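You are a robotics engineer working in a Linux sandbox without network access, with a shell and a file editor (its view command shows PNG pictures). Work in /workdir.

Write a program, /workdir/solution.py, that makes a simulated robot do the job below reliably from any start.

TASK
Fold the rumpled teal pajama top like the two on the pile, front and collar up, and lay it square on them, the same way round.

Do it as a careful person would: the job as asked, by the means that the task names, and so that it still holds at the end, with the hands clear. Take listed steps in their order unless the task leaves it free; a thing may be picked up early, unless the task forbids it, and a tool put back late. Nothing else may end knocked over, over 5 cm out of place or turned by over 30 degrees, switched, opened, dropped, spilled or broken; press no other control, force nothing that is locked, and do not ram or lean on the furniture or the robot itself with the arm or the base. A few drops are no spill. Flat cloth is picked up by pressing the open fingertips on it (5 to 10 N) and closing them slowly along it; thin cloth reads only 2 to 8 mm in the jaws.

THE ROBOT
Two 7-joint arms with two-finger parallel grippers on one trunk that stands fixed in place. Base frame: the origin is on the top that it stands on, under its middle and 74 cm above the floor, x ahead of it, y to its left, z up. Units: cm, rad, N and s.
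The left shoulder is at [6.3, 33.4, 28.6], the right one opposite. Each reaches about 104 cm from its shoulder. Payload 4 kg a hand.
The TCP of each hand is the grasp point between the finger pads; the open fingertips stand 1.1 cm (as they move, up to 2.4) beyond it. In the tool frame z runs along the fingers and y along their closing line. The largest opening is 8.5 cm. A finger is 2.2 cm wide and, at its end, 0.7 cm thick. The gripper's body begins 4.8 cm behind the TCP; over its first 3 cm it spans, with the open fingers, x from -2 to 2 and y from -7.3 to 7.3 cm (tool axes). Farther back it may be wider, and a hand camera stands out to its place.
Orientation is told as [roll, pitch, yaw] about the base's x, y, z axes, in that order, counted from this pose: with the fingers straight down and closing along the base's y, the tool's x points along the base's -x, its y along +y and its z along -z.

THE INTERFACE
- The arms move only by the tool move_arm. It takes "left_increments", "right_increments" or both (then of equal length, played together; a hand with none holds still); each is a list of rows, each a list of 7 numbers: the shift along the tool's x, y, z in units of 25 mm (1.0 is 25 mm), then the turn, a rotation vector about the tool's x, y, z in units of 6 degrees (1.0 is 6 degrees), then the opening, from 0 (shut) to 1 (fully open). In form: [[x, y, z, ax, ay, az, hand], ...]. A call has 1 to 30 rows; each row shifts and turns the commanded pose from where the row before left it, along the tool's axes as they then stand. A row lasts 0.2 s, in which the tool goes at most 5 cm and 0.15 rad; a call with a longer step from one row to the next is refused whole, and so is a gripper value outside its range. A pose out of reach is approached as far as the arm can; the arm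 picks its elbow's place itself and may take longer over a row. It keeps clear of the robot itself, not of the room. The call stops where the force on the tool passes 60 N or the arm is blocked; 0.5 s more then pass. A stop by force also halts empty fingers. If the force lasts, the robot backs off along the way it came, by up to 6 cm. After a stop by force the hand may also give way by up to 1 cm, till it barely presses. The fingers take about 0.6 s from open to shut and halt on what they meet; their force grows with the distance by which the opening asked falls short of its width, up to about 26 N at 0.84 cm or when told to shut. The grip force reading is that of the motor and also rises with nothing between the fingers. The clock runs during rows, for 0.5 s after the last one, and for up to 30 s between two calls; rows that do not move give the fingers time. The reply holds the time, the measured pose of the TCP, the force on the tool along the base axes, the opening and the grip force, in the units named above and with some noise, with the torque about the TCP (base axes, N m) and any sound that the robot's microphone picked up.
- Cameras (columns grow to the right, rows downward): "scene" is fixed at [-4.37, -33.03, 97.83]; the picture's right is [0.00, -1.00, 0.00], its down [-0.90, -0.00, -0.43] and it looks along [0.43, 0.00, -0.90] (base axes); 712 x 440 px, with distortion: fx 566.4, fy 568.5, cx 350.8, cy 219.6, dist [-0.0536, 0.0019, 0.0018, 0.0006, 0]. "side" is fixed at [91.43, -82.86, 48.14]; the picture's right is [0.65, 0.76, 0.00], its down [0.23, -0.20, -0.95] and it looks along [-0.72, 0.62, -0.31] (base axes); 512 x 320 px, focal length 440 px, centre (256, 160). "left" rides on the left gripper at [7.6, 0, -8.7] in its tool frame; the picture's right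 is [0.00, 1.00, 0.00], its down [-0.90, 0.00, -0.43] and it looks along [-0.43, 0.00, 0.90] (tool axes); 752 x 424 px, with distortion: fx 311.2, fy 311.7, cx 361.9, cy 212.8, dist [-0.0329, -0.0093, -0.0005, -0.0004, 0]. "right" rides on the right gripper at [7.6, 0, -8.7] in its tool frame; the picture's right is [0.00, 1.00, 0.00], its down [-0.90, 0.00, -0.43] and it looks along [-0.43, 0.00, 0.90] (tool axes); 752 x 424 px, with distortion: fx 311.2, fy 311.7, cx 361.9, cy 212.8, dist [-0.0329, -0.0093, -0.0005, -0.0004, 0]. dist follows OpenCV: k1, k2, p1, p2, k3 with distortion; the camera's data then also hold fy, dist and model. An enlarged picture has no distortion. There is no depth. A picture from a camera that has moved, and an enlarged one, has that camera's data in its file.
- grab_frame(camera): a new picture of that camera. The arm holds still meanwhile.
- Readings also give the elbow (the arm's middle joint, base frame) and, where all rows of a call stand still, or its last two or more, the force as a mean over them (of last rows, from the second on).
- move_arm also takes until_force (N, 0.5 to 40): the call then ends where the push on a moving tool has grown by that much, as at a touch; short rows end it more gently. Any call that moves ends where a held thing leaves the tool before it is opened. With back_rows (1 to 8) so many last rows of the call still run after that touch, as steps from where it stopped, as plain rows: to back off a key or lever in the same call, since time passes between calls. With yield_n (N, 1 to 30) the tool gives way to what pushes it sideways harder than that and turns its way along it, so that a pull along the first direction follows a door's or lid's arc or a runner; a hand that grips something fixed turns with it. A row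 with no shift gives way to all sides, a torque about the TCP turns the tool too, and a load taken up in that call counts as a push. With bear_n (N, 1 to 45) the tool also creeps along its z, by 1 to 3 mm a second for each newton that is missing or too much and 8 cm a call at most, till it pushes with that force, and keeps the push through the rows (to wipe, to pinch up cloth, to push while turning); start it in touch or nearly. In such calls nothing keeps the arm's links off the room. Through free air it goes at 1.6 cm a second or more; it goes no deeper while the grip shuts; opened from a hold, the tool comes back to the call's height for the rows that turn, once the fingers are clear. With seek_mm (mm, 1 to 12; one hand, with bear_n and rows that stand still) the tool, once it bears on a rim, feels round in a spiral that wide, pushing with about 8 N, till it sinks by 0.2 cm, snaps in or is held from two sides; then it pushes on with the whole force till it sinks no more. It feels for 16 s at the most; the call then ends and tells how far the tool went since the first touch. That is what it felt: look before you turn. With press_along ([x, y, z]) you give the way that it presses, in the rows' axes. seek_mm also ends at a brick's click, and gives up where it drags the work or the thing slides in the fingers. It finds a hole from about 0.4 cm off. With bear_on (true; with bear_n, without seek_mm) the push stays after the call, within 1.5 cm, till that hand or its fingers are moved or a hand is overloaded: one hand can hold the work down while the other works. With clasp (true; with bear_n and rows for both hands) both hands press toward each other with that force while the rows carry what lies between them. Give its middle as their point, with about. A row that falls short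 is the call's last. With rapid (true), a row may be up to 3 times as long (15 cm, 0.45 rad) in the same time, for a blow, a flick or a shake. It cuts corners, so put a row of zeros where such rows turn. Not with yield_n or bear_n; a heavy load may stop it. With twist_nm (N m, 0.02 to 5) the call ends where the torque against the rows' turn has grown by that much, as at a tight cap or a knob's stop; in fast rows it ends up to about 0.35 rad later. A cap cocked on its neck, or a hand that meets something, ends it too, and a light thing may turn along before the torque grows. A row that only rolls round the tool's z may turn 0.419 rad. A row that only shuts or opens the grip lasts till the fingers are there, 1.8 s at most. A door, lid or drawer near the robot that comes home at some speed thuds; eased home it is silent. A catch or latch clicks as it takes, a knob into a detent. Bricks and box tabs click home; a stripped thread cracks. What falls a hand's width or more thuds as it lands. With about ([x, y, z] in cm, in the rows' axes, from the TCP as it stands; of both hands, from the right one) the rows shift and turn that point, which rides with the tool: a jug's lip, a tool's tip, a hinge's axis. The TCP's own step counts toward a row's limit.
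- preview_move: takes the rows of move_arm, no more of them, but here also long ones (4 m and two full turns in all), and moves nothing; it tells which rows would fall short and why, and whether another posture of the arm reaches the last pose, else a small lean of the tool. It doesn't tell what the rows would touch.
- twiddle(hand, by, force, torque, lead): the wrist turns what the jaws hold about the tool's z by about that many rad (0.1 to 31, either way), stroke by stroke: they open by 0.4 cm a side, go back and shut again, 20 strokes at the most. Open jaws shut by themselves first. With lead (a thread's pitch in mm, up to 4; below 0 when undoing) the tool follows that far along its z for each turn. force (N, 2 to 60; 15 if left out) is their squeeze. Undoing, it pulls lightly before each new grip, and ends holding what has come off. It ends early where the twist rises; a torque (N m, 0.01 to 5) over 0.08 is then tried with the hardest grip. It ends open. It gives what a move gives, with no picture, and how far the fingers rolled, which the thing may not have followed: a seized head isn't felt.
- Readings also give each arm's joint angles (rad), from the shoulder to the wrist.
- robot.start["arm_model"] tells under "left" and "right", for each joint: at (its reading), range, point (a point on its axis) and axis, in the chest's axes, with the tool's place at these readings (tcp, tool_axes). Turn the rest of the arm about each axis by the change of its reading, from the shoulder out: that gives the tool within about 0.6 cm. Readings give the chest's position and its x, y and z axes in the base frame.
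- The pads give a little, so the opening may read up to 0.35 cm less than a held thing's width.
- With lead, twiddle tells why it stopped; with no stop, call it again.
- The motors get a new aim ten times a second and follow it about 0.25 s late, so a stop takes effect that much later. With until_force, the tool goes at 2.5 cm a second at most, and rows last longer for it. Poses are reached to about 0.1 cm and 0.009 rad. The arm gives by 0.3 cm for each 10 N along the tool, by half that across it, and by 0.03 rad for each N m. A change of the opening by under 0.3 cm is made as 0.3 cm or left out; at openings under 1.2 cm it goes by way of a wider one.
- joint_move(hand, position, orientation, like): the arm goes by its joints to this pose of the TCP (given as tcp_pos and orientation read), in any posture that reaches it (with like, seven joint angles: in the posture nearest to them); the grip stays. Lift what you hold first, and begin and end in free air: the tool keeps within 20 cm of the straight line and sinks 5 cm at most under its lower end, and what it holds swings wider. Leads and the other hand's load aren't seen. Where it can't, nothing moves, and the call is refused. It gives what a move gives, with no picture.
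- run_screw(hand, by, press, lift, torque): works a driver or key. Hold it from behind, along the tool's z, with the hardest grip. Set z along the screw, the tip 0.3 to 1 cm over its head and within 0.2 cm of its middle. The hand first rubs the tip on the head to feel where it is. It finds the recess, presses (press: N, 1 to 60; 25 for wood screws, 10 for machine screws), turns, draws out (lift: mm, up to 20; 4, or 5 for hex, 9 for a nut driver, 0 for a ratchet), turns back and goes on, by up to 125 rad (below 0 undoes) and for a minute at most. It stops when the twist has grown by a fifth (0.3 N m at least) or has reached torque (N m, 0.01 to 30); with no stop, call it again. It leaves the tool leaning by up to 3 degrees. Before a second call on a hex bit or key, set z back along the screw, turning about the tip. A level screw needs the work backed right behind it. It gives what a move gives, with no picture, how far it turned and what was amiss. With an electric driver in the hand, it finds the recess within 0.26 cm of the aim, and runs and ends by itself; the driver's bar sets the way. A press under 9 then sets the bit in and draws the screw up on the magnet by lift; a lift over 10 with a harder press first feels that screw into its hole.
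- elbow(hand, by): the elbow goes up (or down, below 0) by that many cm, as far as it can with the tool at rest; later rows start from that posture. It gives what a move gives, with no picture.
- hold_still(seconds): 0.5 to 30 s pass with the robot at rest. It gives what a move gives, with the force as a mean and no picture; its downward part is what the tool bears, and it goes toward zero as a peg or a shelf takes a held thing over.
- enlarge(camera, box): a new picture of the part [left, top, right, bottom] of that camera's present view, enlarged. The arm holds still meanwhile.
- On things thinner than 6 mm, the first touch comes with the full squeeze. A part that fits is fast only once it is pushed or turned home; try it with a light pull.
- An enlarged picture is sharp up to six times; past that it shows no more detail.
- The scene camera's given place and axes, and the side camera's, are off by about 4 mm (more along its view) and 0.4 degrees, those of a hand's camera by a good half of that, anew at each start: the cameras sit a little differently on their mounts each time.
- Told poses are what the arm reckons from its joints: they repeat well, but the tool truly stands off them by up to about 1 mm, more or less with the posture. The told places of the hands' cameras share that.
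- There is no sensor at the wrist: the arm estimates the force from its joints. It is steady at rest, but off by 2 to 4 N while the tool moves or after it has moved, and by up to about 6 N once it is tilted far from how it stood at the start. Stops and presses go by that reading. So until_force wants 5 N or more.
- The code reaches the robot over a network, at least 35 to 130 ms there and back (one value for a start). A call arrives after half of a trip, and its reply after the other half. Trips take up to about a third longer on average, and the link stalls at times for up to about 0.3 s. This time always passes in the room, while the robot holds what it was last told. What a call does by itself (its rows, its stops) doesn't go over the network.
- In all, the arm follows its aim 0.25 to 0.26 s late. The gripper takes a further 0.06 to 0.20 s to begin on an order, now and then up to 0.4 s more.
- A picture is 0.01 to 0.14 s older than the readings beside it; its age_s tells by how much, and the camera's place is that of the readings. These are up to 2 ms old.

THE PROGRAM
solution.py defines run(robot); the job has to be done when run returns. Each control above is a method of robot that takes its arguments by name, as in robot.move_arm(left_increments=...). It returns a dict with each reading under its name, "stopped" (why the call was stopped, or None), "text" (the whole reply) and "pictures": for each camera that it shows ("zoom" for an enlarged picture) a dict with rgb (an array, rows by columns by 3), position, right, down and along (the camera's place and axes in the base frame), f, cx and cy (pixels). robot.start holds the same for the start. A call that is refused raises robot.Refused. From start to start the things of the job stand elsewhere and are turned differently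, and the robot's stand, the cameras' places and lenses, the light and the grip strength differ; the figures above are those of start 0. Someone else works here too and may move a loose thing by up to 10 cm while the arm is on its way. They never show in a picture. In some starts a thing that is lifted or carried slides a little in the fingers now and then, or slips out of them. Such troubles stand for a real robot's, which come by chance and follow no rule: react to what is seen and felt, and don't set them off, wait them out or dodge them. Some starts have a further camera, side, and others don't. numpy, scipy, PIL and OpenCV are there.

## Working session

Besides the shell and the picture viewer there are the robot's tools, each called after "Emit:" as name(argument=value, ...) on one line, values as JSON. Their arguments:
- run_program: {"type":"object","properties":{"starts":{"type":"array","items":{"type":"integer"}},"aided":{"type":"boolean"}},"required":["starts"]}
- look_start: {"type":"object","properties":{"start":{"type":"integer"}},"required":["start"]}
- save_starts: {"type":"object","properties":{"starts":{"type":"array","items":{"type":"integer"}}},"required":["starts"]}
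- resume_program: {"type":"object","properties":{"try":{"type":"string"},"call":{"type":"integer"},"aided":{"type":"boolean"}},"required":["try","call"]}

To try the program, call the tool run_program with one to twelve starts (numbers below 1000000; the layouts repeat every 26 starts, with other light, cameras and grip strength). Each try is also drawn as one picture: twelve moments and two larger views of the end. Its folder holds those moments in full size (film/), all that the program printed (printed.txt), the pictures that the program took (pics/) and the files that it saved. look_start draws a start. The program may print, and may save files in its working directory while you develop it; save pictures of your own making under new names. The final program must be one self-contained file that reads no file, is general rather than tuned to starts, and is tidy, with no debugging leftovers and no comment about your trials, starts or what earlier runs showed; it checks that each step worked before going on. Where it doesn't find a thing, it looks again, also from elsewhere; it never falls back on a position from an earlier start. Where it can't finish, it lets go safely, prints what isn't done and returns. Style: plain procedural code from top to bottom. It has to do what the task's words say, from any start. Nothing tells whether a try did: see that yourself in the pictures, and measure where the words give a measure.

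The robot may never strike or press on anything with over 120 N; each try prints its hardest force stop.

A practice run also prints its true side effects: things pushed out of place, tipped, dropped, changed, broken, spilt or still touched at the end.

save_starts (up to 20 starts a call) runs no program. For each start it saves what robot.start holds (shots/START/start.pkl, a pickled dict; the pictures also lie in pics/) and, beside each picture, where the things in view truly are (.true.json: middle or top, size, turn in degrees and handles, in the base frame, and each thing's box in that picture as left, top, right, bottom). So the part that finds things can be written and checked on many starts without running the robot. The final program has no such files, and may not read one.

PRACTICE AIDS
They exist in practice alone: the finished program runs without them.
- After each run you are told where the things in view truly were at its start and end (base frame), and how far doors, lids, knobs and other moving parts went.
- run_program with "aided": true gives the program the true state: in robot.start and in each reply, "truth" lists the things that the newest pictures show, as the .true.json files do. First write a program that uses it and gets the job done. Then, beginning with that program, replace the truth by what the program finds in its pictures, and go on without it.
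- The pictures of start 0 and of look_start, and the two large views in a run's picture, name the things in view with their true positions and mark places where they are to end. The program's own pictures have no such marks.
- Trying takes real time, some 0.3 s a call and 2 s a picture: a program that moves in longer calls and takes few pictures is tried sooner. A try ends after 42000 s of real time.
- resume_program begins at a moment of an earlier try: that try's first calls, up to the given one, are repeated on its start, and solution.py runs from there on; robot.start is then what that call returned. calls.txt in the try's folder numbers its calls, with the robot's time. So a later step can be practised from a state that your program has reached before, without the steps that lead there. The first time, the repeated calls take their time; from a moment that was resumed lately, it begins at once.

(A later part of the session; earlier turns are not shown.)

```bash
cd /workdir; sed -n 1,480p solution.py
```

```text
from functools import lru_cache
from itertools import combinations, permutations
from types import SimpleNamespace

import cv2
import numpy as np
from numpy.linalg import norm
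from scipy import ndimage
from scipy.optimize import least_squares
from scipy.spatial.transform import Rotation

HANDS = ("left", "right")
OTHER = {"left": "right", "right": "left"}
SHOULDER = {"left": np.array([6.0, 33.0, 28.6]), "right": np.array([6.0, -33.0, 28.6])}
FEET = (np.zeros(2), SHOULDER["left"][:2], SHOULDER["right"][:2])
BRACKET, MAST_SLOPE = np.array([5.0, 0.0, 10.0]), np.array([-0.23, 0.0])
UPPER_ARM, FOREARM, HAND, TIP = 42.1, 31.4, 33.3, 2.33
CAMERA_AT, CAMERA_TILT = np.array([7.6, 0.0, -8.7 - TIP]), 25.5
DOWN = np.diag([-1.0, 1.0, -1.0])
OPEN, HOVER = 8.5, 11


def unit(v):
    return np.asarray(v, float) / max(norm(v), 1e-9)


def way(degrees):
    return np.stack([np.cos(np.radians(degrees)), np.sin(np.radians(degrees))], -1)


def angle(v):
    return np.degrees(np.arctan2(v[..., 1], v[..., 0]))


def nearest(a, reference, period=180):
    return (a - reference + period / 2) % period - period / 2 + reference


def bearing(hand, p):
    return angle(np.asarray(p[:2]) - SHOULDER[hand][:2])


def tool_axes(pose):
    lean = Rotation.from_rotvec([pose[6], -pose[5], 0], degrees=True)
    return (lean * Rotation.from_euler("z", pose[3], degrees=True)).as_matrix() @ DOWN


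def tcp(pose):
    return pose[:3] - TIP * tool_axes(pose)[:, 2]


def read_pose(reply, hand, gap, yaw=None):
    axes = Rotation.from_euler("xyz", reply[hand + "_orientation"]).as_matrix() @ DOWN
    tip = np.array(reply[hand + "_tcp_pos"]) + TIP * axes[:, 2]
    lean = unit(axes[:2, 2]) * np.degrees(np.arccos(np.clip(-axes[2, 2], -1, 1)))
    upright = Rotation.from_rotvec([lean[1], -lean[0], 0], degrees=True).as_matrix().T @ axes @ DOWN
    if yaw is None:
        roll = np.degrees(reply[hand + "_joint angles"][6])
        yaw = bearing(hand, tip) + 180 + (roll if hand == "right" else -roll)
    return np.array([*tip, nearest(angle(upright[:, 0]), yaw, 360), gap, *lean])


def arm_shape(hand, point, leans):
    """For each lean: how far the arm is past its limits, and points along its links."""
    size = np.radians(norm(leans, axis=1))[:, None]
    axis = np.hstack([np.radians(leans) * np.sinc(size / np.pi), -np.cos(size)])
    wrist = point[..., :3] - HAND * axis
    arm = wrist - SHOULDER[hand]
    span, out = norm(arm, axis=1), norm(arm[:, :2], axis=1) + 1e-6
    d = np.clip(span, 20, 73)
    rise = np.arctan2(out, arm[:, 2]) - np.arccos((d * d + UPPER_ARM**2 - FOREARM**2) / (2 * d * UPPER_ARM))
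    elbow = SHOULDER[hand] + UPPER_ARM * np.column_stack([arm[:, :2] * (np.sin(rise) / out)[:, None], np.cos(rise)])
    bend = np.degrees(np.arccos(np.clip(np.sum((wrist - elbow) * axis, 1) / norm(wrist - elbow, axis=1), -1, 1)))
    links = [elbow + (SHOULDER[hand] - elbow) * t for t in (0.67, 0.33)] + [elbow + (wrist - elbow) * t for t in (0, 0.33, 0.67, 1)]
    links = np.stack(links + [point[..., :3] - axis * t for t in (23, 13)], 1)
    mast = norm(links[..., :2] - (links[..., 2:] - BRACKET[2]) * MAST_SLOPE, axis=2).min(1)
    feet = np.minimum(*(norm(links[:, -3:, :2] - SHOULDER[h][:2], axis=2).min(1) for h in HANDS))
    tip = np.minimum(*(norm(point[..., :2] - SHOULDER[h][:2], axis=-1) for h in HANDS))
    excess = [26.5 - span, span - 70.5, 11 - out, (bend - 106) / 3, (abs(angle(arm)) - 165) / 3, 0 * span]
    excess += [11 - mast, 9 - norm(links[:, -1] - BRACKET, axis=1), 14 - feet, 10.5 - tip + 0 * span]
    if point.shape[-1] > 4:
        ahead = np.append(way(point[3]), 0)
        camera = point[:3] + CAMERA_AT[2] * axis - CAMERA_AT[0] * (ahead - axis * (axis @ ahead)[:, None])
        excess += [10.5 - norm(camera[:, :2] - SHOULDER[h][:2], axis=1) for h in HANDS]
    return np.maximum.reduce(excess), links


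LEANS = np.array([[0, 0]] + [r * way(a) for r in range(5, 70, 5) for a in range(0, 360, 15)], float)


def choose_leans(points, before=None, level=False):
    """Leans that keep the arms within their limits and apart; and a cost, mostly the cm still amiss."""
    options, cost, links = {}, {}, {}
    for hand, point in points.items():
        options[hand] = np.outer(np.arange(-60, 61, 3.0), way(point[3])) if level else LEANS
        excess, links[hand] = arm_shape(hand, point, options[hand])
        if level:
            links[hand] = np.hstack([links[hand], arm_shape(hand, point[:3] + [0, 0, HOVER], options[hand])[1]])
        cost[hand] = np.sum(options[hand] ** 2, 1) / 400 + 5 * excess
        if before:
            cost[hand] += np.sum((options[hand] - before[hand]) ** 2, 1) / 400
    if len(points) == 1:
        best = np.argmin(cost[hand])
        return {hand: options[hand][best]}, cost[hand][best] / 5
    few = {hand: np.argsort(cost[hand])[:80] for hand in HANDS}
    a, b = (links[hand][few[hand]].reshape(-1, 3) for hand in HANDS)
    apart = np.sqrt(np.maximum(np.sum(a * a, 1)[:, None] + np.sum(b * b, 1) - 2 * a @ b.T, 0))
    count = links["left"].shape[1]
    crowd = np.maximum(18 - apart.reshape(len(few["left"]), count, -1, count).min((1, 3)), 0)
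    total = cost["left"][few["left"], None] + cost["right"][few["right"]] + 2 * crowd
    i, j = np.unravel_index(np.argmin(total), total.shape)
    best = {"left": few["left"][i], "right": few["right"][j]}
    return {h: options[h][best[h]] for h in HANDS}, total[i, j] / 5


def play(rig, poses):
    """Takes the hands through their lists of poses together. True if they got to the end."""
    goals = [dict(zip(poses, goal)) for goal in zip(*poses.values())]
    for _ in range(10):
        now = {hand: rig.pose[hand] for hand in poses}
        rows = {hand: [] for hand in poses}
        for _ in range(30):
            change = {hand: goals[0][hand] - now[hand] for hand in poses}
            parts = 1 + int(max(max(norm(c[:3]) / 4.5 + norm(c[5:]) / 90, (abs(c[3]) + norm(c[5:])) / 8) for c in change.values()))
            for hand in poses:
                pose, axes = now[hand] + change[hand] / parts, tool_axes(now[hand])
                shift = axes.T @ (tcp(pose) - tcp(now[hand])) / 2.5
                spin = Rotation.from_matrix(axes.T @ tool_axes(pose)).as_rotvec(degrees=True) / 6
                rows[hand].append([*shift.tolist(), *spin.tolist(), float(np.clip(pose[4] / OPEN, 0, 1))])
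                now[hand] = pose
            goals = goals[1:] if parts == 1 else goals
            if not goals:
                break
        rig.reply = rig.robot.move_arm(**{hand + "_increments": rows[hand] for hand in poses})
        real = {hand: read_pose(rig.reply, hand, now[hand][4], now[hand][3]) for hand in poses}
        if rig.reply["stopped"]:
            rig.pose.update({hand: shifted(real[hand], gap=0 if holds(rig, hand) else rig.reply[hand + "_finger_gap"]) for hand in poses})
            return False
        short = max(norm(real[hand][:3] - now[hand][:3]) for hand in poses) > 1.5
        rig.pose.update(real if short or "out of reach" in rig.reply["text"] else now)
        if not goals:
            return not short
    return False


def holds(rig, hand):
    return 0.06 < rig.reply[hand + "_finger_gap"] < 1.8 and rig.reply[hand + "_grasp_force"] > 1.5


def glide(rig, paths):
    """Moves along lists of points [x, y, z, yaw, gap], with the leans that the arms need."""
    now = {hand: rig.pose[hand] for hand in paths}
    poses = {hand: [] for hand in paths}
    for k in range(len(next(iter(paths.values())))):
        start = {hand: now[hand][:5] for hand in paths}
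        n = int(max(norm(paths[hand][k][:3] - start[hand][:3]) for hand in paths) / 13) + 1
        for i in range(1, n + 1):
            points = {hand: start[hand] + (paths[hand][k] - start[hand]) * i / n for hand in paths}
            leans, _ = choose_leans(points, {hand: now[hand][5:] for hand in paths})
            for hand in paths:
                now[hand] = np.array([*points[hand], *leans[hand]])
                now[hand][3] = np.clip(now[hand][3], *(bearing(hand, now[hand]) + [25, 335]))
                poses[hand].append(now[hand])
    return play(rig, poses)


def shifted(pose, shift=(0, 0), rise=0.0, gap=None):
    return pose + [shift[0], shift[1], rise, 0, 0 if gap is None else gap - pose[4], 0, 0]


def finger_yaw(hand, p, inward, turn=0):
    """The yaw that closes the fingers along `inward` and leaves the wrist room for a later turn."""
    return nearest(angle(inward) + 90, bearing(hand, p) + 180 - turn / 2)


def view_pose(hand, target, height):
    """The pose from which the hand's camera has the target clear of the fingers, from as nearly above as it can."""
    out = way(bearing(hand, target))
    best = None
    for slant in np.arange(-24, 56, 2.0):
        pose = np.array([0, 0, 0, angle(out) + 180, OPEN, *(out * (slant - 11 + CAMERA_TILT))])
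        pose[:3] = [*(target - out * height * np.tan(np.radians(slant))), height] - tool_axes(pose) @ CAMERA_AT
        cost = abs(slant) + 20 * arm_shape(hand, pose, pose[None, 5:])[0][0]
        if best is None or cost < best[0]:
            best = cost, pose
    return best[1]


def by_joints(rig, hand, pose):
    """Takes an empty hand to a pose by its joints, which also brings the elbow back up. False if there is no way."""
    side = 1 if hand == "right" else -1
    turn = bearing(hand, pose)
    like = [side * np.radians(turn), 0.3, 0, 1.5, 0, 1.0, side * np.radians(nearest(pose[3] - turn - 180, 0, 360))]
    orientation = Rotation.from_matrix(tool_axes(pose) @ DOWN).as_euler("xyz")
    try:
        rig.reply = rig.robot.joint_move(hand=hand, position=tcp(pose).tolist(), orientation=orientation.tolist(), like=[float(q) for q in like])
    except rig.robot.Refused:
        return False
    rig.pose[hand] = np.array([*pose[:3], nearest(pose[3], turn + 180, 360), rig.pose[hand][4], *pose[5:]])
    if rig.reply["stopped"]:
        rig.pose[hand] = read_pose(rig.reply, hand, rig.pose[hand][4])
    return not rig.reply["stopped"]


def tucked(hand, toward):
    """A pose close to the shoulder, in which the arm can turn past the mast and the other arm."""
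    turn = np.clip(bearing(hand, toward), -160, 160)
    return np.array([*(SHOULDER[hand][:2] + 19 * way(turn)), 32, turn + 180, OPEN, 0, 0])


def swing(rig, hand, pose):
    """Takes an empty hand to a pose, if need be by drawing the arm in first or from beside. False if there is no way."""
    beside = shifted(pose, 14 * unit(pose[:2] - rig.pose[OTHER[hand]][:2]), 5)
    for detour in ([], [tucked(hand, rig.pose[hand]), tucked(hand, pose)]):
        for stop in detour:
            by_joints(rig, hand, stop)
        if by_joints(rig, hand, pose):
            return True
        if by_joints(rig, hand, beside):
            break
    return play(rig, {hand: [pose]})


SCALE, ORIGIN = 3, np.array([-60.0, -110.0])
GRID = np.stack(np.mgrid[0:540, 0:660], -1) / SCALE + ORIGIN
PILE_TOP, FOLDED, NECK_RISE = 4.2, (18.9, 22.9), 1.0


def at(frame, points):
    """Base coordinates of points [across, along] of a frame [x, y, heading]."""
    frame, points = np.asarray(frame, float), np.asarray(points, float)
    return frame[..., :2] + points[..., :1] * way(frame[..., 2] - 90) + points[..., 1:] * way(frame[..., 2])


def within(frame, points):
    return (points - frame[:2]) @ np.transpose([way(frame[2] - 90), way(frame[2])])


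def line(corners, step=1.0):
    corners = np.asarray(corners, float)
    legs = [np.linspace(a, b, int(norm(b - a) / step) + 2)[:-1] for a, b in zip(corners, corners[1:])]
    return np.vstack(legs + [corners[-1:]])


def box(width, length):
    return np.array([[-1, -1], [1, -1], [1, 1], [-1, 1], [-1, -1]]) * [width / 2, length / 2]


def sample(field, points):
    return ndimage.map_coordinates(field, np.moveaxis((points - ORIGIN) * SCALE, -1, 0), order=1, mode="nearest")


def paint(corners):
    cells = np.round((corners - ORIGIN)[:, ::-1] * SCALE * 8).astype(np.int32)
    return cv2.fillPoly(np.zeros(GRID.shape[:2], np.uint8), [cells], 1, shift=3) > 0


def distance(mask):
    """How far each cell is outside the mask, in cm; below zero inside it."""
    outside, inside = (cv2.distanceTransform(m.astype(np.uint8), cv2.DIST_L2, 5) for m in (~mask, mask))
    return np.clip(np.where(mask, 0.5 - inside, outside - 0.5) / SCALE, -300, 300)


def grow(mask, cm):
    return distance(mask) < cm


def blur(field, cm):
    return cv2.GaussianBlur(field.astype(np.float32), (0, 0), cm * SCALE)


def largest(mask):
    labels, count = ndimage.label(mask)
    return ndimage.binary_fill_holes(labels == np.argmax(np.bincount(labels[mask]))) if count else mask


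def area(mask):
    return mask.sum() / SCALE**2


def outline(mask):
    contours, _ = cv2.findContours(mask.astype(np.uint8), cv2.RETR_EXTERNAL, cv2.CHAIN_APPROX_NONE)
    return max(contours, key=len)[:, 0, ::-1] / SCALE + ORIGIN


def overhead(picture, z):
    """A hand's picture redrawn from above for things at height z, and how steeply it sees each cell (0: not at all)."""
    ray = np.dstack([GRID, np.full(GRID.shape[:2], z)]) - picture["position"]
    depth = np.maximum(ray @ picture["along"], 1)
    x, y = ray @ picture["right"] / depth, ray @ picture["down"] / depth
    k1, k2, p1, p2, k3 = picture.get("dist", np.zeros(5))
    r = x * x + y * y
    bend = 1 + r * (k1 + r * (k2 + r * k3))
    u = picture["cx"] + picture["f"] * (x * bend + 2 * p1 * x * y + p2 * (r + 2 * x * x))
    v = picture["cy"] + picture.get("fy", picture["f"]) * (y * bend + 2 * p2 * x * y + p1 * (r + 2 * y * y))
    rows, columns = picture["rgb"].shape[:2]
    past_fingers = y < np.interp(abs(x), [0.29, 0.31, 0.47, 0.7], [0.6, 0.12, 0.12, 0.4])
    seen = past_fingers & (r < 2) & (u > 2) & (u < columns - 3) & (v > 2) & (v < rows - 3)
    seen &= ~robot_shadow(picture["position"], z)
    rgb = cv2.remap(picture["rgb"], u.astype(np.float32), v.astype(np.float32), cv2.INTER_LINEAR)
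    return np.log(rgb.astype(np.float32) + 4), seen * -ray[..., 2] / norm(ray, axis=2)


def robot_shadow(eye, z):
    """The cells at height z that the robot's mast or the feet of its arms hide from the eye."""
    parts = [((0, 0, 0), (0, 0, 5), 5.2), ((-8.5, 0, 10), (6.5, 0, 10), 3.6), ((0, 0, 10), (*(80 * MAST_SLOPE), 90), 2.6)]
    parts += [((*foot, 0), (*foot, 90), 5) for foot in FEET[1:]]
    shadow = np.zeros(GRID.shape[:2], np.uint8)
    for start, end, radius in parts:
        for point in line([start, end]):
            if point[2] < eye[2] - 8:
                scale = SCALE * (eye[2] - z) / (eye[2] - point[2])
                row, column = SCALE * (eye[:2] - ORIGIN) + scale * (point[:2] - eye[:2])
                cv2.circle(shadow, (round(column), round(row)), round(scale * radius), 1, -1)
    return shadow > 0


def is_teal(colour):
    red, green, blue = np.moveaxis(colour, -1, 0)
    return (green > red + 0.1) & (blue > red) & (green > blue - 0.25) & (green > 3.2)


def best_run(values):
    total = np.concatenate([[0], np.cumsum(values)])
    last = np.argmax(total - np.minimum.accumulate(total))
    return slice(last - np.argmin(total[last::-1]), last)


def find_table(pictures):
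    """The rectangle that best holds the smooth, wood-coloured cells."""
    light, seen = [], []
    for picture in pictures:
        colour, steep = overhead(picture, 0)
        red, blue = blur(colour[..., 0] - colour[..., 1], 0.5), blur(colour[..., 2] - colour[..., 1], 0.5)
        gx, gy = np.gradient(blur(colour[..., 1], 0.4), 1 / SCALE)
        xx, xy, yy = blur(gx * gx, 1), blur(gx * gy, 1), blur(gy * gy, 1)
        mottle = (xx + yy - np.hypot(xx - yy, 2 * xy)) / 2
        glare = colour[..., 1] > 5.5
        wood = (mottle < 0.028**2) & (red > -0.02) & (red < 0.45) & ((blue < -0.06) | glare) & (blue > -0.8) & (steep > 0.55)
        light.append(np.where(wood, colour[..., 1], 0))
        cloth = grow(blur(is_teal(colour) & (red < -0.25), 2) > 0.6, 4)
        seen.append((steep > 0.55) & ~cloth)
    light = np.array(light)
    votes = np.sum(np.where(light > np.percentile(light[light > 0], 70) - 0.42, 1.5, -1) * seen, 0)
    votes = np.clip(2 * votes[::3, ::3], -1, 1.5).ravel()
    best = None
    for heading in range(90):
        frame = np.array([0, 0, heading])
        cells = np.histogram2d(*within(frame, GRID[::3, ::3].reshape(-1, 2)).T, 340, [[-170, 170]] * 2, weights=votes)[0]
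        along = slice(170, 200)
        for _ in range(3):
            across = best_run(cells[:, along].sum(1))
            along = best_run(cells[across].sum(0))
        if best is None or cells[across, along].sum() > best[0]:
            a, b = [across.start - 170, across.stop - 170], [along.start - 170, along.stop - 170]
            best = cells[across, along].sum(), at(frame, [[a[i], b[j]] for i, j in ((0, 0), (1, 0), (1, 1), (0, 1))])
    return grow(paint(best[1]), 0.5)


def fit(field, shape, guess):
    """The frame that lays the shape's points best on the zero line of a distance field."""
    return least_squares(lambda frame: sample(field, at(frame, shape)), guess, loss="cauchy", f_scale=0.8, x_scale=[1, 1, 4]).x


def misfit(field, shape, frame):
    return np.minimum(abs(sample(field, at(frame, shape))), 4).mean()


PILE_EDGE = line([(0, 9.7), (4.8, 10.5), (8.8, 8.7), (8.3, -10.8), (-8.3, -10.8), (-8.8, 8.7), (-4.8, 10.5), (0, 9.7)])


def redness(pictures, table):
    """How much redder than the wood each cell on the table is at the pile's height."""
    total, views = np.zeros((2, *table.shape))
    for picture in pictures:
        colour, steep = overhead(picture, PILE_TOP - 0.4)
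        red, seen = blur(colour @ [1, -0.6, -0.25], 0.3), (steep > 0.55) & table
        wood = red[seen & (colour[..., 0] > colour[..., 2])]
        if len(wood) > 3000:
            total, views = total + seen * np.maximum(red - np.median(wood), -0.08), views + seen
    return total / np.maximum(views, 1)


def likeliest_pile(red, frames, width):
    """The frame at which the pile's outline and print stand out most from what is beside them, and whether they do so plainly."""
    inside, outside = (sample(red, at(frames[:, None], PILE_EDGE * scale)) for scale in (1 - width, 1 + width))
    chest, whale = (sample(red, at(frames[:, None], line([(-3, b), (3, b)]))).mean(1) for b in (4.7, -4.7))
    best = np.argmax(np.tanh((inside - outside) / 0.1).mean(1) + 0.2 * np.tanh((chest - whale) / 0.1))
    return frames[best], np.mean(inside[best] > outside[best] + 0.015) > 0.85 and chest[best] > whale[best] + 0.04


def spot_pile(pictures, table, ruled_out):
    frames = np.array([[*cell, heading] for cell in GRID[::8, ::8][~ruled_out[::8, ::8]] for heading in range(0, 360, 15)])
    return likeliest_pile(redness(pictures, table), frames, 0.25)[0][:2]


def find_pile(picture, table, near):
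    """The frame of the pile's upper top, heading toward its collar; None if it isn't plainly there."""
    red, frame = redness([picture], table), np.array([*near, 0])
    for step, turn, width in ((1.7, 12, 0.2), (0.4, 1, 0.1), (0.1, 0.2, 0.05)):
        frame, plain = likeliest_pile(red, frame + np.mgrid[-7:8, -7:8, -15:15].reshape(3, -1).T * [step, step, turn], width)
    return frame if plain else None


def find_top(pictures, table, z):
    """The teal top's outline and print, and the points at which it runs out of sight; None if it isn't seen."""
    colour, steep = overhead(pictures[0], z)
    for picture in pictures[1:]:
        other, steeper = overhead(picture, z)
        colour, steep = np.where((steeper > steep)[..., None], other, colour), np.maximum(steep, steeper)
    teal = (blur(is_teal(colour), 0.3) > 0.5) & (steep > 0.5) & grow(table, 3)
    core = largest(teal & (colour[..., 1] > colour[..., 0] + 0.25) & table)
    if area(core) < 60:
        return None
    near = ndimage.binary_propagation(core, mask=grow(teal, 1.2))
    mask = largest(~grow(~grow(teal & near, 1.2), 1.2))
    white = (steep > 0.5) & ~teal & (colour[..., 0] > np.median(colour[core][:, 0]) + 0.35)
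    rim = outline(mask)
    unseen = distance(steep <= 0.5)
    cut = rim[sample(unseen, rim) < 1]
    field = np.where((unseen < 1) & ~mask, 0, distance(mask))
    return SimpleNamespace(mask=mask, field=field, rim=rim, middle=GRID[mask].mean(0), white=white.astype(float), cut=cut, picture=pictures[0])


def inward(top, point, radius=4.0):
    """The way from a point of the outline into the cloth, and how much of the circle round it is cloth."""
    ring = np.array([r * way(a) for r in np.linspace(1, radius, 6) for a in range(0, 360, 10)])
    inside = sample(top.field, point + ring) < 0
    return unit(ring[inside].sum(0)), inside.mean()


def edge_along(top, start, direction):
    """Where a line from inside the cloth leaves it."""
    points = start + np.outer(np.arange(0, 40, 0.1), direction)
    return points[np.argmax(sample(top.field, points) >= 0)]


def fit_box(top, guess, size):
    """The frame and the size of the rectangle that fits the outline."""
    shape = line(box(1, 1), 0.05)
    found = least_squares(lambda v: sample(top.field, at(v, shape * v[3:])), [*guess, *size],
                          loss="cauchy", f_scale=0.6, x_scale=[1, 1, 4, 1, 1]).x
    return found[:3], found[3:]


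WHALE = range(25, 29)
HEM = line([(-15.9, 20), (-15.4, 0), (15.4, 0), (15.9, 20)])
HEM_AND_SIDE = line([(15.8, 12), (15.4, 0), (-14, 0)])
SLEEVE_AND_COLLAR = line([(18.5, 24.5), (20.5, 24.2), (25.3, 32.6), (14, 38.4), (5.3, 42.5), (0, 41.3), (-5.3, 41.8), (-9, 39.5)])
SHOULDERS = line([(-14, 38.2), (-5.3, 42.5), (0, 41.4), (5.3, 42.5), (14, 38.2)])
COLLAR = SHOULDERS[abs(SHOULDERS[:, 0]) < 7.5]
SLEEVE_TOP = line([(13, 38.7), (18, 36.3)], 0.25)


def corners(top):
    return cv2.approxPolyDP(cv2.convexHull(top.rim.astype(np.float32)), 0.8, True)[:, 0].astype(float)


def find_shape(top, shape, anchors, most):
    """The frame that lays the shape or its mirror image on the outline, by two of its corners, with a misfit under `most`; else None."""
    seen, found = distance(top.mask), None
    for mirror in np.array([(1, 1), (-1, 1)]):
        a, b = anchors * mirror
        for p, q in permutations(corners(top), 2):
            heading = angle(q - p) - angle(b - a) + 90
            frame = np.array([*((p + q) / 2 - at([0, 0, heading], (a + b) / 2)), heading])
            if abs(norm(q - p) - norm(b - a)) < 6 and 9 < within(frame, top.middle)[1] < 35:
                frame = fit(top.field, shape * mirror, frame)
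                error, (across, along) = misfit(seen, shape * mirror, frame), within(frame, top.rim).T
                if error < most and along.min() > -2.5 and abs(across[along < 4]).max(initial=0) < 19:
                    most, found = error, frame
    return found


def find_hem(top, half=False):
    """The frame of the hem, heading toward the collar, if it and both sides lie straight, or with `half` one side; else None."""
    shape, most = (HEM_AND_SIDE, 0.3) if half else (HEM, 0.9 if area(top.mask) > 950 else 0.45)
    return find_shape(top, shape, [(-15, 0), (15, 0)], most)
```

```bash
cd /workdir; sed -n 480,900p solution.py
```

```text
def find_chest(top):
    """The top's frame if its collar and one sleeve lie flat; else None."""
    return find_shape(top, SLEEVE_AND_COLLAR, [(25.3, 32.6), (5.3, 42.5)], 0.36)


def shows_print(top, frame, along):
    return sample(top.white, at(frame, [(a, b) for a in range(-4, 5) for b in along])).mean() > 0.3


def flat_frame(top, hem):
    """The frame of the top if its body lies flat from the corners of the hem to the shoulders; else None."""
    frame = fit(top.field, np.vstack([HEM, SHOULDERS]), hem)
    hem_corners = sample(top.field, at(frame, [(-15, 0.4), (15, 0.4)])).max()
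    flat = max(misfit(top.field, shape, frame) for shape in (HEM, SHOULDERS)) < 1.1 and hem_corners < 2 and area(top.mask) > 1230
    return frame if flat else None


def shorter_sleeve(top, frame):
    across = within(frame, top.rim)[:, 0]
    return min(across.max(), -across.min())


def cuff_likeness(top, point):
    """Near 1 where a corner is one end of a straight edge as long as a cuff, with both its ends square; else 0."""
    best = 0
    for other in corners(top):
        if 6 < norm(other - point) < 11:
            middle, half = (point + other) / 2, norm(other - point) / 2 + 0.9
            frame = [*middle, nearest(angle(other - point) + 90, angle(top.middle - middle))]
            shape = np.array([(-half, 1.6), (half, 1.6), (-half / 2, 0), (0, 0), (half / 2, 0)])
            best = max(best, 1 - abs(sample(top.field, at(frame, shape))).max() / 1.3)
    return best


AHEAD, BEHIND = ((45, 58), (-5, 66), (-45, 42)), ((120, 30), (-140, 30))


def park(rig, hand, work):
    """Takes an idle hand out to its side, away from where the work is."""
    side = 1 if hand == "left" else -1
    out = way(side * np.clip(side * bearing(hand, work) + 80, 50, 115))
    pose = np.array([*(SHOULDER[hand][:2] + 38 * out), 32, angle(out) + 180, OPEN, *(15 * out)])
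    if norm(rig.pose[hand][:2] - pose[:2]) > 12:
        swing(rig, hand, pose)


def picture_from(rig, hand, pose):
    swing(rig, hand, pose)
    play(rig, {hand: [shifted(rig.pose[hand], gap=OPEN)] * 2})
    return rig.robot.grab_frame(camera=hand)["pictures"][hand]


def survey(rig, spots):
    """Pictures by both hands of spots (outward bearing, distance) round their shoulders."""
    def view(hand, out, away):
        return view_pose(hand, SHOULDER[hand][:2] + away * way(out if hand == "left" else -out), 52)
    for hand in sorted(HANDS, key=lambda h: -abs(rig.pose[h][1])):
        swing(rig, hand, view(hand, *AHEAD[0]))
    pictures = []
    for hand in HANDS:
        pictures += [picture_from(rig, hand, view(hand, *spot)) for spot in spots]
        swing(rig, hand, view(hand, *AHEAD[0]))
    return pictures


def snap(rig, target, height=55):
    """A picture of a place from above, by the hand that sees it best."""
    def cost(hand):
        pose = poses[hand]
        hidden = robot_shadow(pose[:3] + tool_axes(pose) @ CAMERA_AT, 0)[norm(GRID - target, axis=2) < 10].mean()
        return 20 * arm_shape(hand, pose, pose[None, 5:])[0][0] + 100 * hidden + abs(norm(target - SHOULDER[hand][:2]) - 48)
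    poses = {hand: view_pose(hand, target, height) for hand in HANDS}
    hand = min(HANDS, key=cost)
    park(rig, OTHER[hand], target)
    return picture_from(rig, hand, poses[hand])


def look(rig, target, z=0.4, height=55):
    """Finds the top near a place, looking again wherever it runs out of sight."""
    pictures = []
    for _ in range(3):
        pictures.append(snap(rig, target, height))
        top = find_top(pictures, rig.table, z)
        if top is None or len(top.cut) < 3:
            break
        point = top.cut[np.argmax(norm(top.cut - top.middle, axis=1))]
        target = point + 4 * unit(point - top.middle)
    return top


def support(rig, points):
    """The height of what lies under the points: the pile's if any of them is on it or at its edge."""
    return PILE_TOP if sample(rig.off_pile, np.reshape(points, (-1, 2))).min() < 0.8 else 0.0


def shut(rig, poses):
    """Plays the poses that shut the fingers, then eases off the cloth while they are slow to close on a thick bundle."""
    done = play(rig, poses)
    for _ in range(4):
        if done and max(rig.reply[hand + "_finger_gap"] for hand in poses) > 1.2:
            done = play(rig, {hand: [shifted(rig.pose[hand], rise=0.15)] * 2 for hand in poses})
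    return done


def pinch(rig, grips, depth, turns, thickness=0):
    """Takes up the cloth at grips (point, direction). True if every hand then holds at least that thickness of it.

    With a depth, one finger presses that far inside an edge and the other sweeps the edge up. Without, both close on the point."""
    gap = max(3, depth + 0.6) if depth else 3 + rig.misses % 3
    lead = gap / 2 if depth else 0.5
    points = {}
    for hand, (point, into) in grips.items():
        middle = point + into * (max(depth, 0.25) - lead)
        z = support(rig, at([*middle, angle(into)], line(box(2.2, gap + 1.4)))) + 0.12 - 0.1 * min(rig.misses, 2)
        points[hand] = np.array([*middle, z, finger_yaw(hand, point, into, turns[hand]), gap])
    leans, _ = choose_leans(points, level=True)
    drawn_back = 5.67 - np.sqrt(5.7**2 - (gap / 2 - 0.5) ** 2)
    poses = {}
    for hand, point in points.items():
        poses[hand] = shifted(np.array([*point, *leans[hand]]), rise=1.1 * np.sin(np.radians(norm(leans[hand]))) - drawn_back)
        if OTHER[hand] not in grips:
            park(rig, OTHER[hand], point)
    order = sorted(grips, key=lambda h: norm(rig.pose[h][:2] - poses[h][:2]))
    down = {h: [shifted(poses[h], rise=rise) for rise in (6.5, 1.6, 0.7, 0)] for h in grips}
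    closing = {h: [shifted(poses[h], grips[h][1] * lead * part, drawn_back * part, left)
                   for part, left in ((0.3, 0.45 * gap), (1, 0))] for h in grips}
    if all(swing(rig, hand, shifted(poses[hand], rise=HOVER)) for hand in order):
        if play(rig, down) and shut(rig, closing) and all(holds(rig, h) and rig.reply[h + "_finger_gap"] > thickness for h in grips):
            rig.misses, rig.missed = 0, []
            return True
        let_go(rig, grips)
    rig.misses += 1
    rig.missed += [point for point, _ in grips.values()]
    return False


def bite(rig, depth):
    """How far inside an edge to pinch: deeper after a miss."""
    return depth + rig.misses % 3


def part_hands(rig):
    """Takes the empty hands apart where they stand close, so that either arm is free to swing."""
    between = rig.pose["left"][:3] - rig.pose["right"][:3]
    if norm(between) < 24:
        options = [{h: shifted(rig.pose[h], 10 * way(angle(between) + turn), 8)[:5] for h, turn in zip(HANDS, (a, b + 180))}
                   for a in range(-90, 91, 45) for b in range(-90, 91, 45)]
        best = min(options, key=lambda points: choose_leans(points)[1] - norm(points["left"][:2] - points["right"][:2]) / 10)
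        glide(rig, {hand: [best[hand]] for hand in HANDS})


def let_go(rig, hands):
    play(rig, {h: [shifted(rig.pose[h], rise=rise, gap=3.5) for rise in (0.3, 0.6, 4, HOVER)] for h in hands})
    part_hands(rig)


def carry(rig, paths, onward, sweep=3.5):
    """Takes the held cloth along the paths, then opens and strokes the loose end flat. False if that was cut short."""
    release = ((0.3, 0, 1.5), (1, 0, 2.5), (1 + sweep / 2, 0, 2.5), (1 + sweep, 0.2, 2.5), (1 + 1.3 * sweep, 4, 3.5), (1 + 1.3 * sweep, HOVER, 4.5))
    ends = {h: [paths[h][-1] + [*(onward[h] * s), rise, 0, gap] for s, rise, gap in release] for h in paths}
    if glide(rig, {h: list(paths[h]) + ends[h] for h in paths}):
        part_hands(rig)
        return True
    if any(holds(rig, hand) for hand in paths):
        goals = {h: paths[h][-1] if rig.pose[h][2] > 20 else rig.pose[h] for h in paths}
        glide(rig, {h: [np.array([*goal[:2], 3 + support(rig, goal[:2]), goal[3], 0])] for h, goal in goals.items()})
    let_go(rig, paths)
    return False


HALF = [(15.4, 0), (16, 24), (20, 24), (21.5, 32), (14, 38.8), (5.3, 42.5), (0, 41.4)]
FLAT = np.vstack([line(np.vstack([HALF, np.multiply(HALF[::-1], [-1, 1]), HALF[:1]]), 7), [(a, b) for a in (-6, 6) for b in (10, 20, 30)]])
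HEM_GRIP, COLLAR_GRIP, FOLD_LINE, CROSS_LINE, STACK_MIDDLE = 13.6, 6.7, 9.25, 18.3, 6.5
AXLE, CLIMB = 6.5, 9


def set_pile(rig, pile):
    """Notes the pile's place, and how far each cell is from it, from the robot's feet and from the table's edge."""
    rig.pile = pile
    rig.off_pile = distance(paint(at(pile, box(*FOLDED))))
    rig.off_feet = np.min([norm(GRID - foot, axis=2) for foot in FEET], 0) - 5
    rig.clear = np.minimum(rig.off_pile, rig.off_feet)
    rig.floor = np.minimum(-distance(rig.table), rig.off_feet)
    rig.room = np.minimum(rig.floor, rig.off_pile)
    rig.finger_room = np.maximum(np.minimum(rig.clear - 2.6, rig.floor - 0.7), np.minimum(-rig.off_pile - 1, 1.5))


def shortfall(field, points, margin):
    return np.maximum(margin - sample(field, points), 0).max(-1)


def over_feet(frames, middle, size):
    """How deep the robot's feet would stand in a rectangle of each frame."""
    away = np.array(FEET) - at(frames, [0, middle])[..., None, :]
    across, along = (abs(np.sum(away * way(frames[..., None, 2] - turn), -1)) for turn in (90, 0))
    return np.maximum(np.minimum(size[0] / 2 - across, size[1] / 2 - along) + 4.5, 0).max(-1)


@lru_cache(maxsize=None)
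def reach_map(hand, z):
    cells = GRID[4::9, 4::9]
    points = np.column_stack([cells.reshape(-1, 2), np.full(cells.size // 2, z)])
    cost = np.min([lean @ lean / 2000 + arm_shape(hand, points, lean[None])[0] for lean in LEANS[::5]], 0)
    return cv2.resize(cost.reshape(cells.shape[:2]), (9 * cells.shape[1], 9 * cells.shape[0]))


def reach(hand, points, z=1):
    """How hard it is for a hand to be at these points."""
    return sample(reach_map(hand, z), points)


def places(rig, runs):
    """Frames all over the free part of the table, each with the length of a run that ends there."""
    cells = GRID[::9, ::9][rig.room[::9, ::9] > 0]
    cells = cells[(np.minimum(reach("left", cells), reach("right", cells)) < 6) & (cells[:, 0] > 0)]
    return np.array([[*cell, heading, run] for heading in range(-180, 180, 10) for cell in cells for run in runs])


def repeats(frames, earlier):
    """How many of the earlier frames each frame comes close to."""
    return sum(norm(frames[..., :2] - old[:2], axis=-1) + abs(nearest(frames[..., 2] - old[2], 0, 360)) / 4 < 10 for old in earlier)


def cheapest(rig, frames, rough, exact):
    """The best frame and its cost: the roughly best few of each heading are nudged into place and given their exact cost.

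    A place that has been used again and again counts as worse."""
    def worn(frames):
        return 0.4 * np.clip(repeats(frames, rig.used) - 3, 0, 8)
    costs = rough(frames) + worn(frames)
    order = np.argsort(costs)
    short = np.concatenate([order[frames[order, 2] == heading][[0, 12]] for heading in np.unique(frames[:, 2])])
    nudges = np.mgrid[-3:4, -3:4, -3:4, 0:1].reshape(4, -1).T * [0.6, 0.6, 1.5, 0]
    best = [frame + nudges[np.argmin(rough(frame + nudges))] for frame in frames[short[np.argsort(costs[short])][:24]]]
    return min(((exact(frame) + worn(frame), frame) for frame in best), key=lambda pair: pair[0])


def lay_paths(starts, frame, across, hang):
    """For each hand the points [x, y, z, part of the turn made] that lift the cloth, hang it and draw it out; and the turn."""
    middle, top = np.mean(list(starts.values()), 0), at(frame, [0, frame[3]])
    before = {hand: starts[hand] - middle for hand in starts}
    after = {hand: at(frame, [across[hand], 0]) - frame[:2] for hand in starts}
    turn = nearest(angle(after["left"]), 90, 360) - nearest(angle(before["left"]), 90, 360) if len(starts) == 2 else 0
    slack = max(hang - 4.6 - frame[3], 0)
    paths = {}
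    for hand in starts:
        paths[hand] = []
        for part, rise in ((0, 0), (0.3, 0.55), (0.65, 0.95), (1, 1), (1, 1.002), (1, 1)):
            offset = way(angle(before[hand]) + part * turn) * (norm(before[hand]) * (1 - part) + norm(after[hand]) * part)
            centre = middle + (top - middle) * part
            centre[0] += max(30 - centre[0], 0) * np.sin(np.pi * part)
            paths[hand].append([*(centre + offset), 12 + (hang - 12) * rise, part])
        paths[hand] += [[*at(frame, [across[hand], b]), z, 1] for b, z in ((hang - 7.6 - slack, hang - 9), (3.4, 3 + slack), (0, 1))]
    return {hand: np.array(path) for hand, path in paths.items()}, turn


def grip_points(grips):
    return {hand: np.array([*(edge + into), 0.2, angle(into) + 90]) for hand, (edge, into) in grips.items()}


def lay_effort(grips, frame, across, hang):
    """How far the arms are past their limits on the way, or the hanging cloth too near the mast."""
    paths, _ = lay_paths({hand: grip[0] for hand, grip in grips.items()}, frame, across, hang)
    costs = []
    for k in (0.5, 1, 1.5, 2, 2.5, 3, 6, 6.25, 6.5, 6.75, 7, 8):
        points = {hand: path[int(k)] + k % 1 * (path[int(k + 0.9)] - path[int(k)]) for hand, path in paths.items()}
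        cloth = line([point[:2] for point in points.values()] * 2, 3)
        costs.append(choose_leans(points)[1] + max(8 - norm(cloth - BRACKET[:2], axis=1).min(), 0) * (k < 7))
    return 2 * max(costs) + 2 * np.mean(costs)


def lay_cost(rig, frames, across, hang):
    """A rough cost of drawing the cloth out to each of the frames."""
    run, cost = frames[:, 3:] * way(frames[:, 2]), 0
    for hand, a in across.items():
        cost += 2 * np.max([reach(hand, at(frames, [a, 0]) + part * run, 1 + part * 40) for part in (0, 0.25, 0.5, 0.75, 1)], 0)
    if len(across) == 2:
        cost += np.maximum(-np.sign(across["right"]) * way(frames[:, 2])[:, 0] - 0.1, 0) * 6
    hanging = at(frames[:, None], [[a, 0] for a in (-8, 0, 8)]) + run[:, None]
    ends = at(frames[:, None], [[a, b] for a in across.values() for b in (2, -1)])
    cost += shortfall(rig.clear, ends, 3) + 0.1 * shortfall(rig.off_feet, ends, 13) + 0.3 * shortfall(rig.floor, ends, 0) + (hang + 4 - frames[:, 3]) ** 2 / 120
    return cost + 0.05 * shortfall(rig.room, hanging, 2) + np.maximum(12 - hanging[:, 1, 0], 0)


def plan_lay(rig, grips, across, hang, shape, later):
    """Where to draw the cloth out so that its likely shape has room and the two points `later` can be taken; and the cost."""
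    def room(frames):
        length = shape[:, 1].max()
        cloth = at(frames[:, None], shape)
        cost = 0.2 * shortfall(rig.room, cloth, 4) + 6 * len(grips) * np.mean(sample(rig.off_pile, cloth) < 1, 1)
        return cost + over_feet(frames, length / 2, (24, length)) + 0.5 * shortfall(rig.finger_room, at(frames[:, None], later), 4)

    def rough(frames):
        taking = np.minimum(*(reach(h, at(frames, later[0])) + reach(OTHER[h], at(frames, later[1])) for h in HANDS))
        return room(frames) + taking + lay_cost(rig, frames, across, hang)

    def exact(frame):
        taking = share([(at(frame, point), way(frame[2] + 90 * len(grips))) for point in later])[0]
        return room(frame[None])[0] + taking + lay_cost(rig, frame[None], across, hang)[0] + lay_effort(grips, frame, across, hang)
    return cheapest(rig, places(rig, (hang + 4, hang - 4, hang - 10)), rough, exact)


def share(grips, ends=()):
    """The cost and the order of hands with which two grips are best taken, and carried to their ends."""
    def cost(hands):
        taking = choose_leans(grip_points(dict(zip(hands, grips))), level=True)[1]
        return taking + sum(choose_leans(dict(zip(hands, pair)))[1] for pair in ends)
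    return min((cost(hands), hands) for hands in (HANDS, HANDS[::-1]))


def fold_effort(frame):
    """How hard the sleeves and the two side folds are on the arms with the top lying flat at a frame."""
    cost = 0
    for side in (1, -1):
        grips = [(at(frame, [side * a, b]), way(frame[2] + side * 90)) for a, b in ((15.4, 2.2), (20.5, 28.7))]
        cost += share(grips, [[np.array([*at(frame, [side * a, b]), 2]) for a, b in ((2, 2.2), (-1, 29))]])[0]
    return cost + 0.5 * min(share([(at(frame, [a, 37]), -way(frame[2])) for a in (-16.5, 16.5)])[0], 4)


def cross_room(rig, frames, pull):
    """How short of room the last fold is at each frame, if the cloth is first pulled that far by its collar."""
    fingers = at(frames[:, None], [(side * COLLAR_GRIP, b + pull) for b in (-5, -9, 40) for side in (1, -1)])
    return shortfall(rig.clear, fingers, 3) + 0.3 * shortfall(rig.floor, fingers[:, :2], 1) + pull / 20


def plan_cross(rig, frame):
    """The cost of the last fold, and how far to pull the cloth before it."""
    grips = [(at(frame, [side * COLLAR_GRIP, 42]), -way(frame[2])) for side in (1, -1)]
    plans = []
    for pull in range(0, 21, 4):
        room = cross_room(rig, frame[None], pull)[0]
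        if not plans or room < min(plans)[0]:
            over = [[np.array([*at(frame, [side * COLLAR_GRIP, b + pull]), z]) for side in (1, -1)] for b, z in ((39, 2), (18, 16), (-6, 2))]
            plans.append((room + 0.5 * share(grips, over)[0], pull))
    return min(plans)


def fold_room(rig, frames):
    """How far the flat top at each frame, or the fingers that take its edges, would be short of room."""
    fingers = at(frames[:, None], [(s * a, b) for s in (1, -1) for a, b in ((16, 2.2), (20.5, 28.7), (COLLAR_GRIP, 42.3), (HEM_GRIP, -1))])
    cloth = at(frames[:, None], FLAT)
    cost = shortfall(rig.room, cloth[:, abs(FLAT[:, 0]) < 17], 0.5) + 0.1 * shortfall(rig.room, cloth, 5) + over_feet(frames, 19, (30, 43))
    cost += 1.5 * repeats(frames, rig.avoided)
    return cost + shortfall(rig.finger_room, fingers, 0) + 0.2 * shortfall(rig.finger_room, fingers, 3)


def stack_at(frame, pull):
    return np.array([*at(frame, [0, STACK_MIDDLE + pull]), frame[2] + 180])


def half_extent(size, edge):
    return size[1] / 2 if edge == 180 else size[0] / 2


def path_effort(hand, points, z):
    """How far the arm is past its limits at worst along a path, on which its lean can change only gradually."""
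    worst, lean = 0, None
    for point in line(points, 6):
        excess = arm_shape(hand, np.array([*point, z]), LEANS)[0]
        jump = 0 if lean is None else np.maximum(norm(LEANS - lean, axis=1) - 14, 0)
        best = np.argmin(excess + jump + np.sum(LEANS**2, 1) / 2000)
        worst, lean = max(worst, excess[best]), LEANS[best]
    return worst


def tow_route(rig, stack, goal, edge, climbing):
    """The cheapest way to tow the folded top by the middle of one edge: its cost, the hand and the poses of the axle.

    Towed cloth trails like a cart with its axle behind its middle, so a route is made of turns about that axle and straight runs."""
    lead, aim = stack[2] + edge, goal[2] + edge
    first, last = stack[:2] - AXLE * way(lead), goal[:2] - AXLE * way(aim)
    half = half_extent(FOLDED, edge)
    runs = np.repeat([2 * half + 10, 2 * half + 4, 2 * half, 1.2 * half, 0.5 * half, 1], 81)
    turning = last - runs[:, None] * way(aim)
    via = (first + turning) / 2 + np.tile(np.mgrid[-4:5, -4:5].reshape(2, -1).T * 7.0, (6, 1))
    out = nearest(angle(via - first), lead, 360)
    on = nearest(angle(turning - via), out, 360)
    end = nearest(aim, on, 360)
    keys = [(first, lead), (first, out), (via, out), (via, on), (turning, on), (turning, end), (last, end)]
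    keys = np.stack([np.column_stack([np.broadcast_to(p, via.shape), np.broadcast_to(h, len(via))]) for p, h in keys], 1)
    poses = np.concatenate([np.linspace(keys[:, k], keys[:, k + 1], 7, axis=1)[:, 1:] for k in range(6)], 1)
    frames = np.dstack([at(poses, [0, AXLE]), poses[..., 2] - edge])
    cloth = at(frames[:, :, None], line(box(*FOLDED), 12))
    steps = np.diff(keys, axis=1)
    cost = (0.3 * shortfall(rig.floor, cloth, 0) + over_feet(frames, 0, FOLDED) ** 2 / 2).max(1)
    cost += abs(steps[..., 2]).sum(1) / 100 + norm(steps[..., :2], axis=2).sum(1) / 100
    off_line = abs(within(np.array([*last, aim]), poses[..., :2])[..., 0]) / 6 + abs(poses[..., 2] - poses[:, -1:, 2]) / 20
    astray = np.clip(off_line - 0.8, 0, 1) if climbing else 1
    cost += 0.5 * np.max(astray * shortfall(rig.off_pile, cloth, 0), 1)
    hitch = at(poses, [0, AXLE + half - 2])
    raised = np.clip((2 * half + 4 - norm(hitch - hitch[:, -1:], axis=2)) / 4, 0, 1)
    turns_raised = np.sum(abs(np.diff(poses[..., 2], prepend=lead)) * raised, 1)
    cost += climbing * (abs(steps[:, 4, 2]) * np.exp(-runs / 15) + turns_raised) / 15 + (0 if edge == 180 else 1.5)
    plans = []
    for hand in HANDS:
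        round_the_back = abs(np.diff(angle(hitch - SHOULDER[hand][:2]))).max(1) > 180
        costs = cost + reach(hand, hitch).max(1) + 20 * round_the_back
        best = np.argmin(costs)
        plans.append((costs[best] + path_effort(hand, hitch[best, ::5], 5), hand, keys[best]))
    return min(plans, key=lambda plan: plan[0])


def plan_tow(rig, stack):
    """The cost of getting the folded top onto the pile, and the first tow of it: the hand, the edge and the route."""
    plans = []
    for edge in (180, 90, -90):
        stage = np.array([*(rig.pile[:2] - (2 * half_extent(FOLDED, edge) + 4) * way(rig.pile[2] + edge)), rig.pile[2]])
        if edge != 180 and sample(rig.floor, stage[None, :2])[0] < 5:
            continue
        cost, hand, route = tow_route(rig, stack, rig.pile, edge, True)
        plans.append((cost, hand, edge, route))
        staged = norm(stack[:2] - stage[:2]) < 5 and abs(nearest(stack[2] - stage[2], 0, 360)) < 15
        if min(plan[0] for plan in plans) > 3.5 and not staged:
            rest = tow_route(rig, stage, rig.pile, edge, True)[0] + 0.7
            for other in (180, 90, -90):
                cost, hand, route = tow_route(rig, stack, stage, other, False)
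                plans.append((cost + rest, hand, other, route))
    return min(plans, key=lambda plan: plan[0])
```

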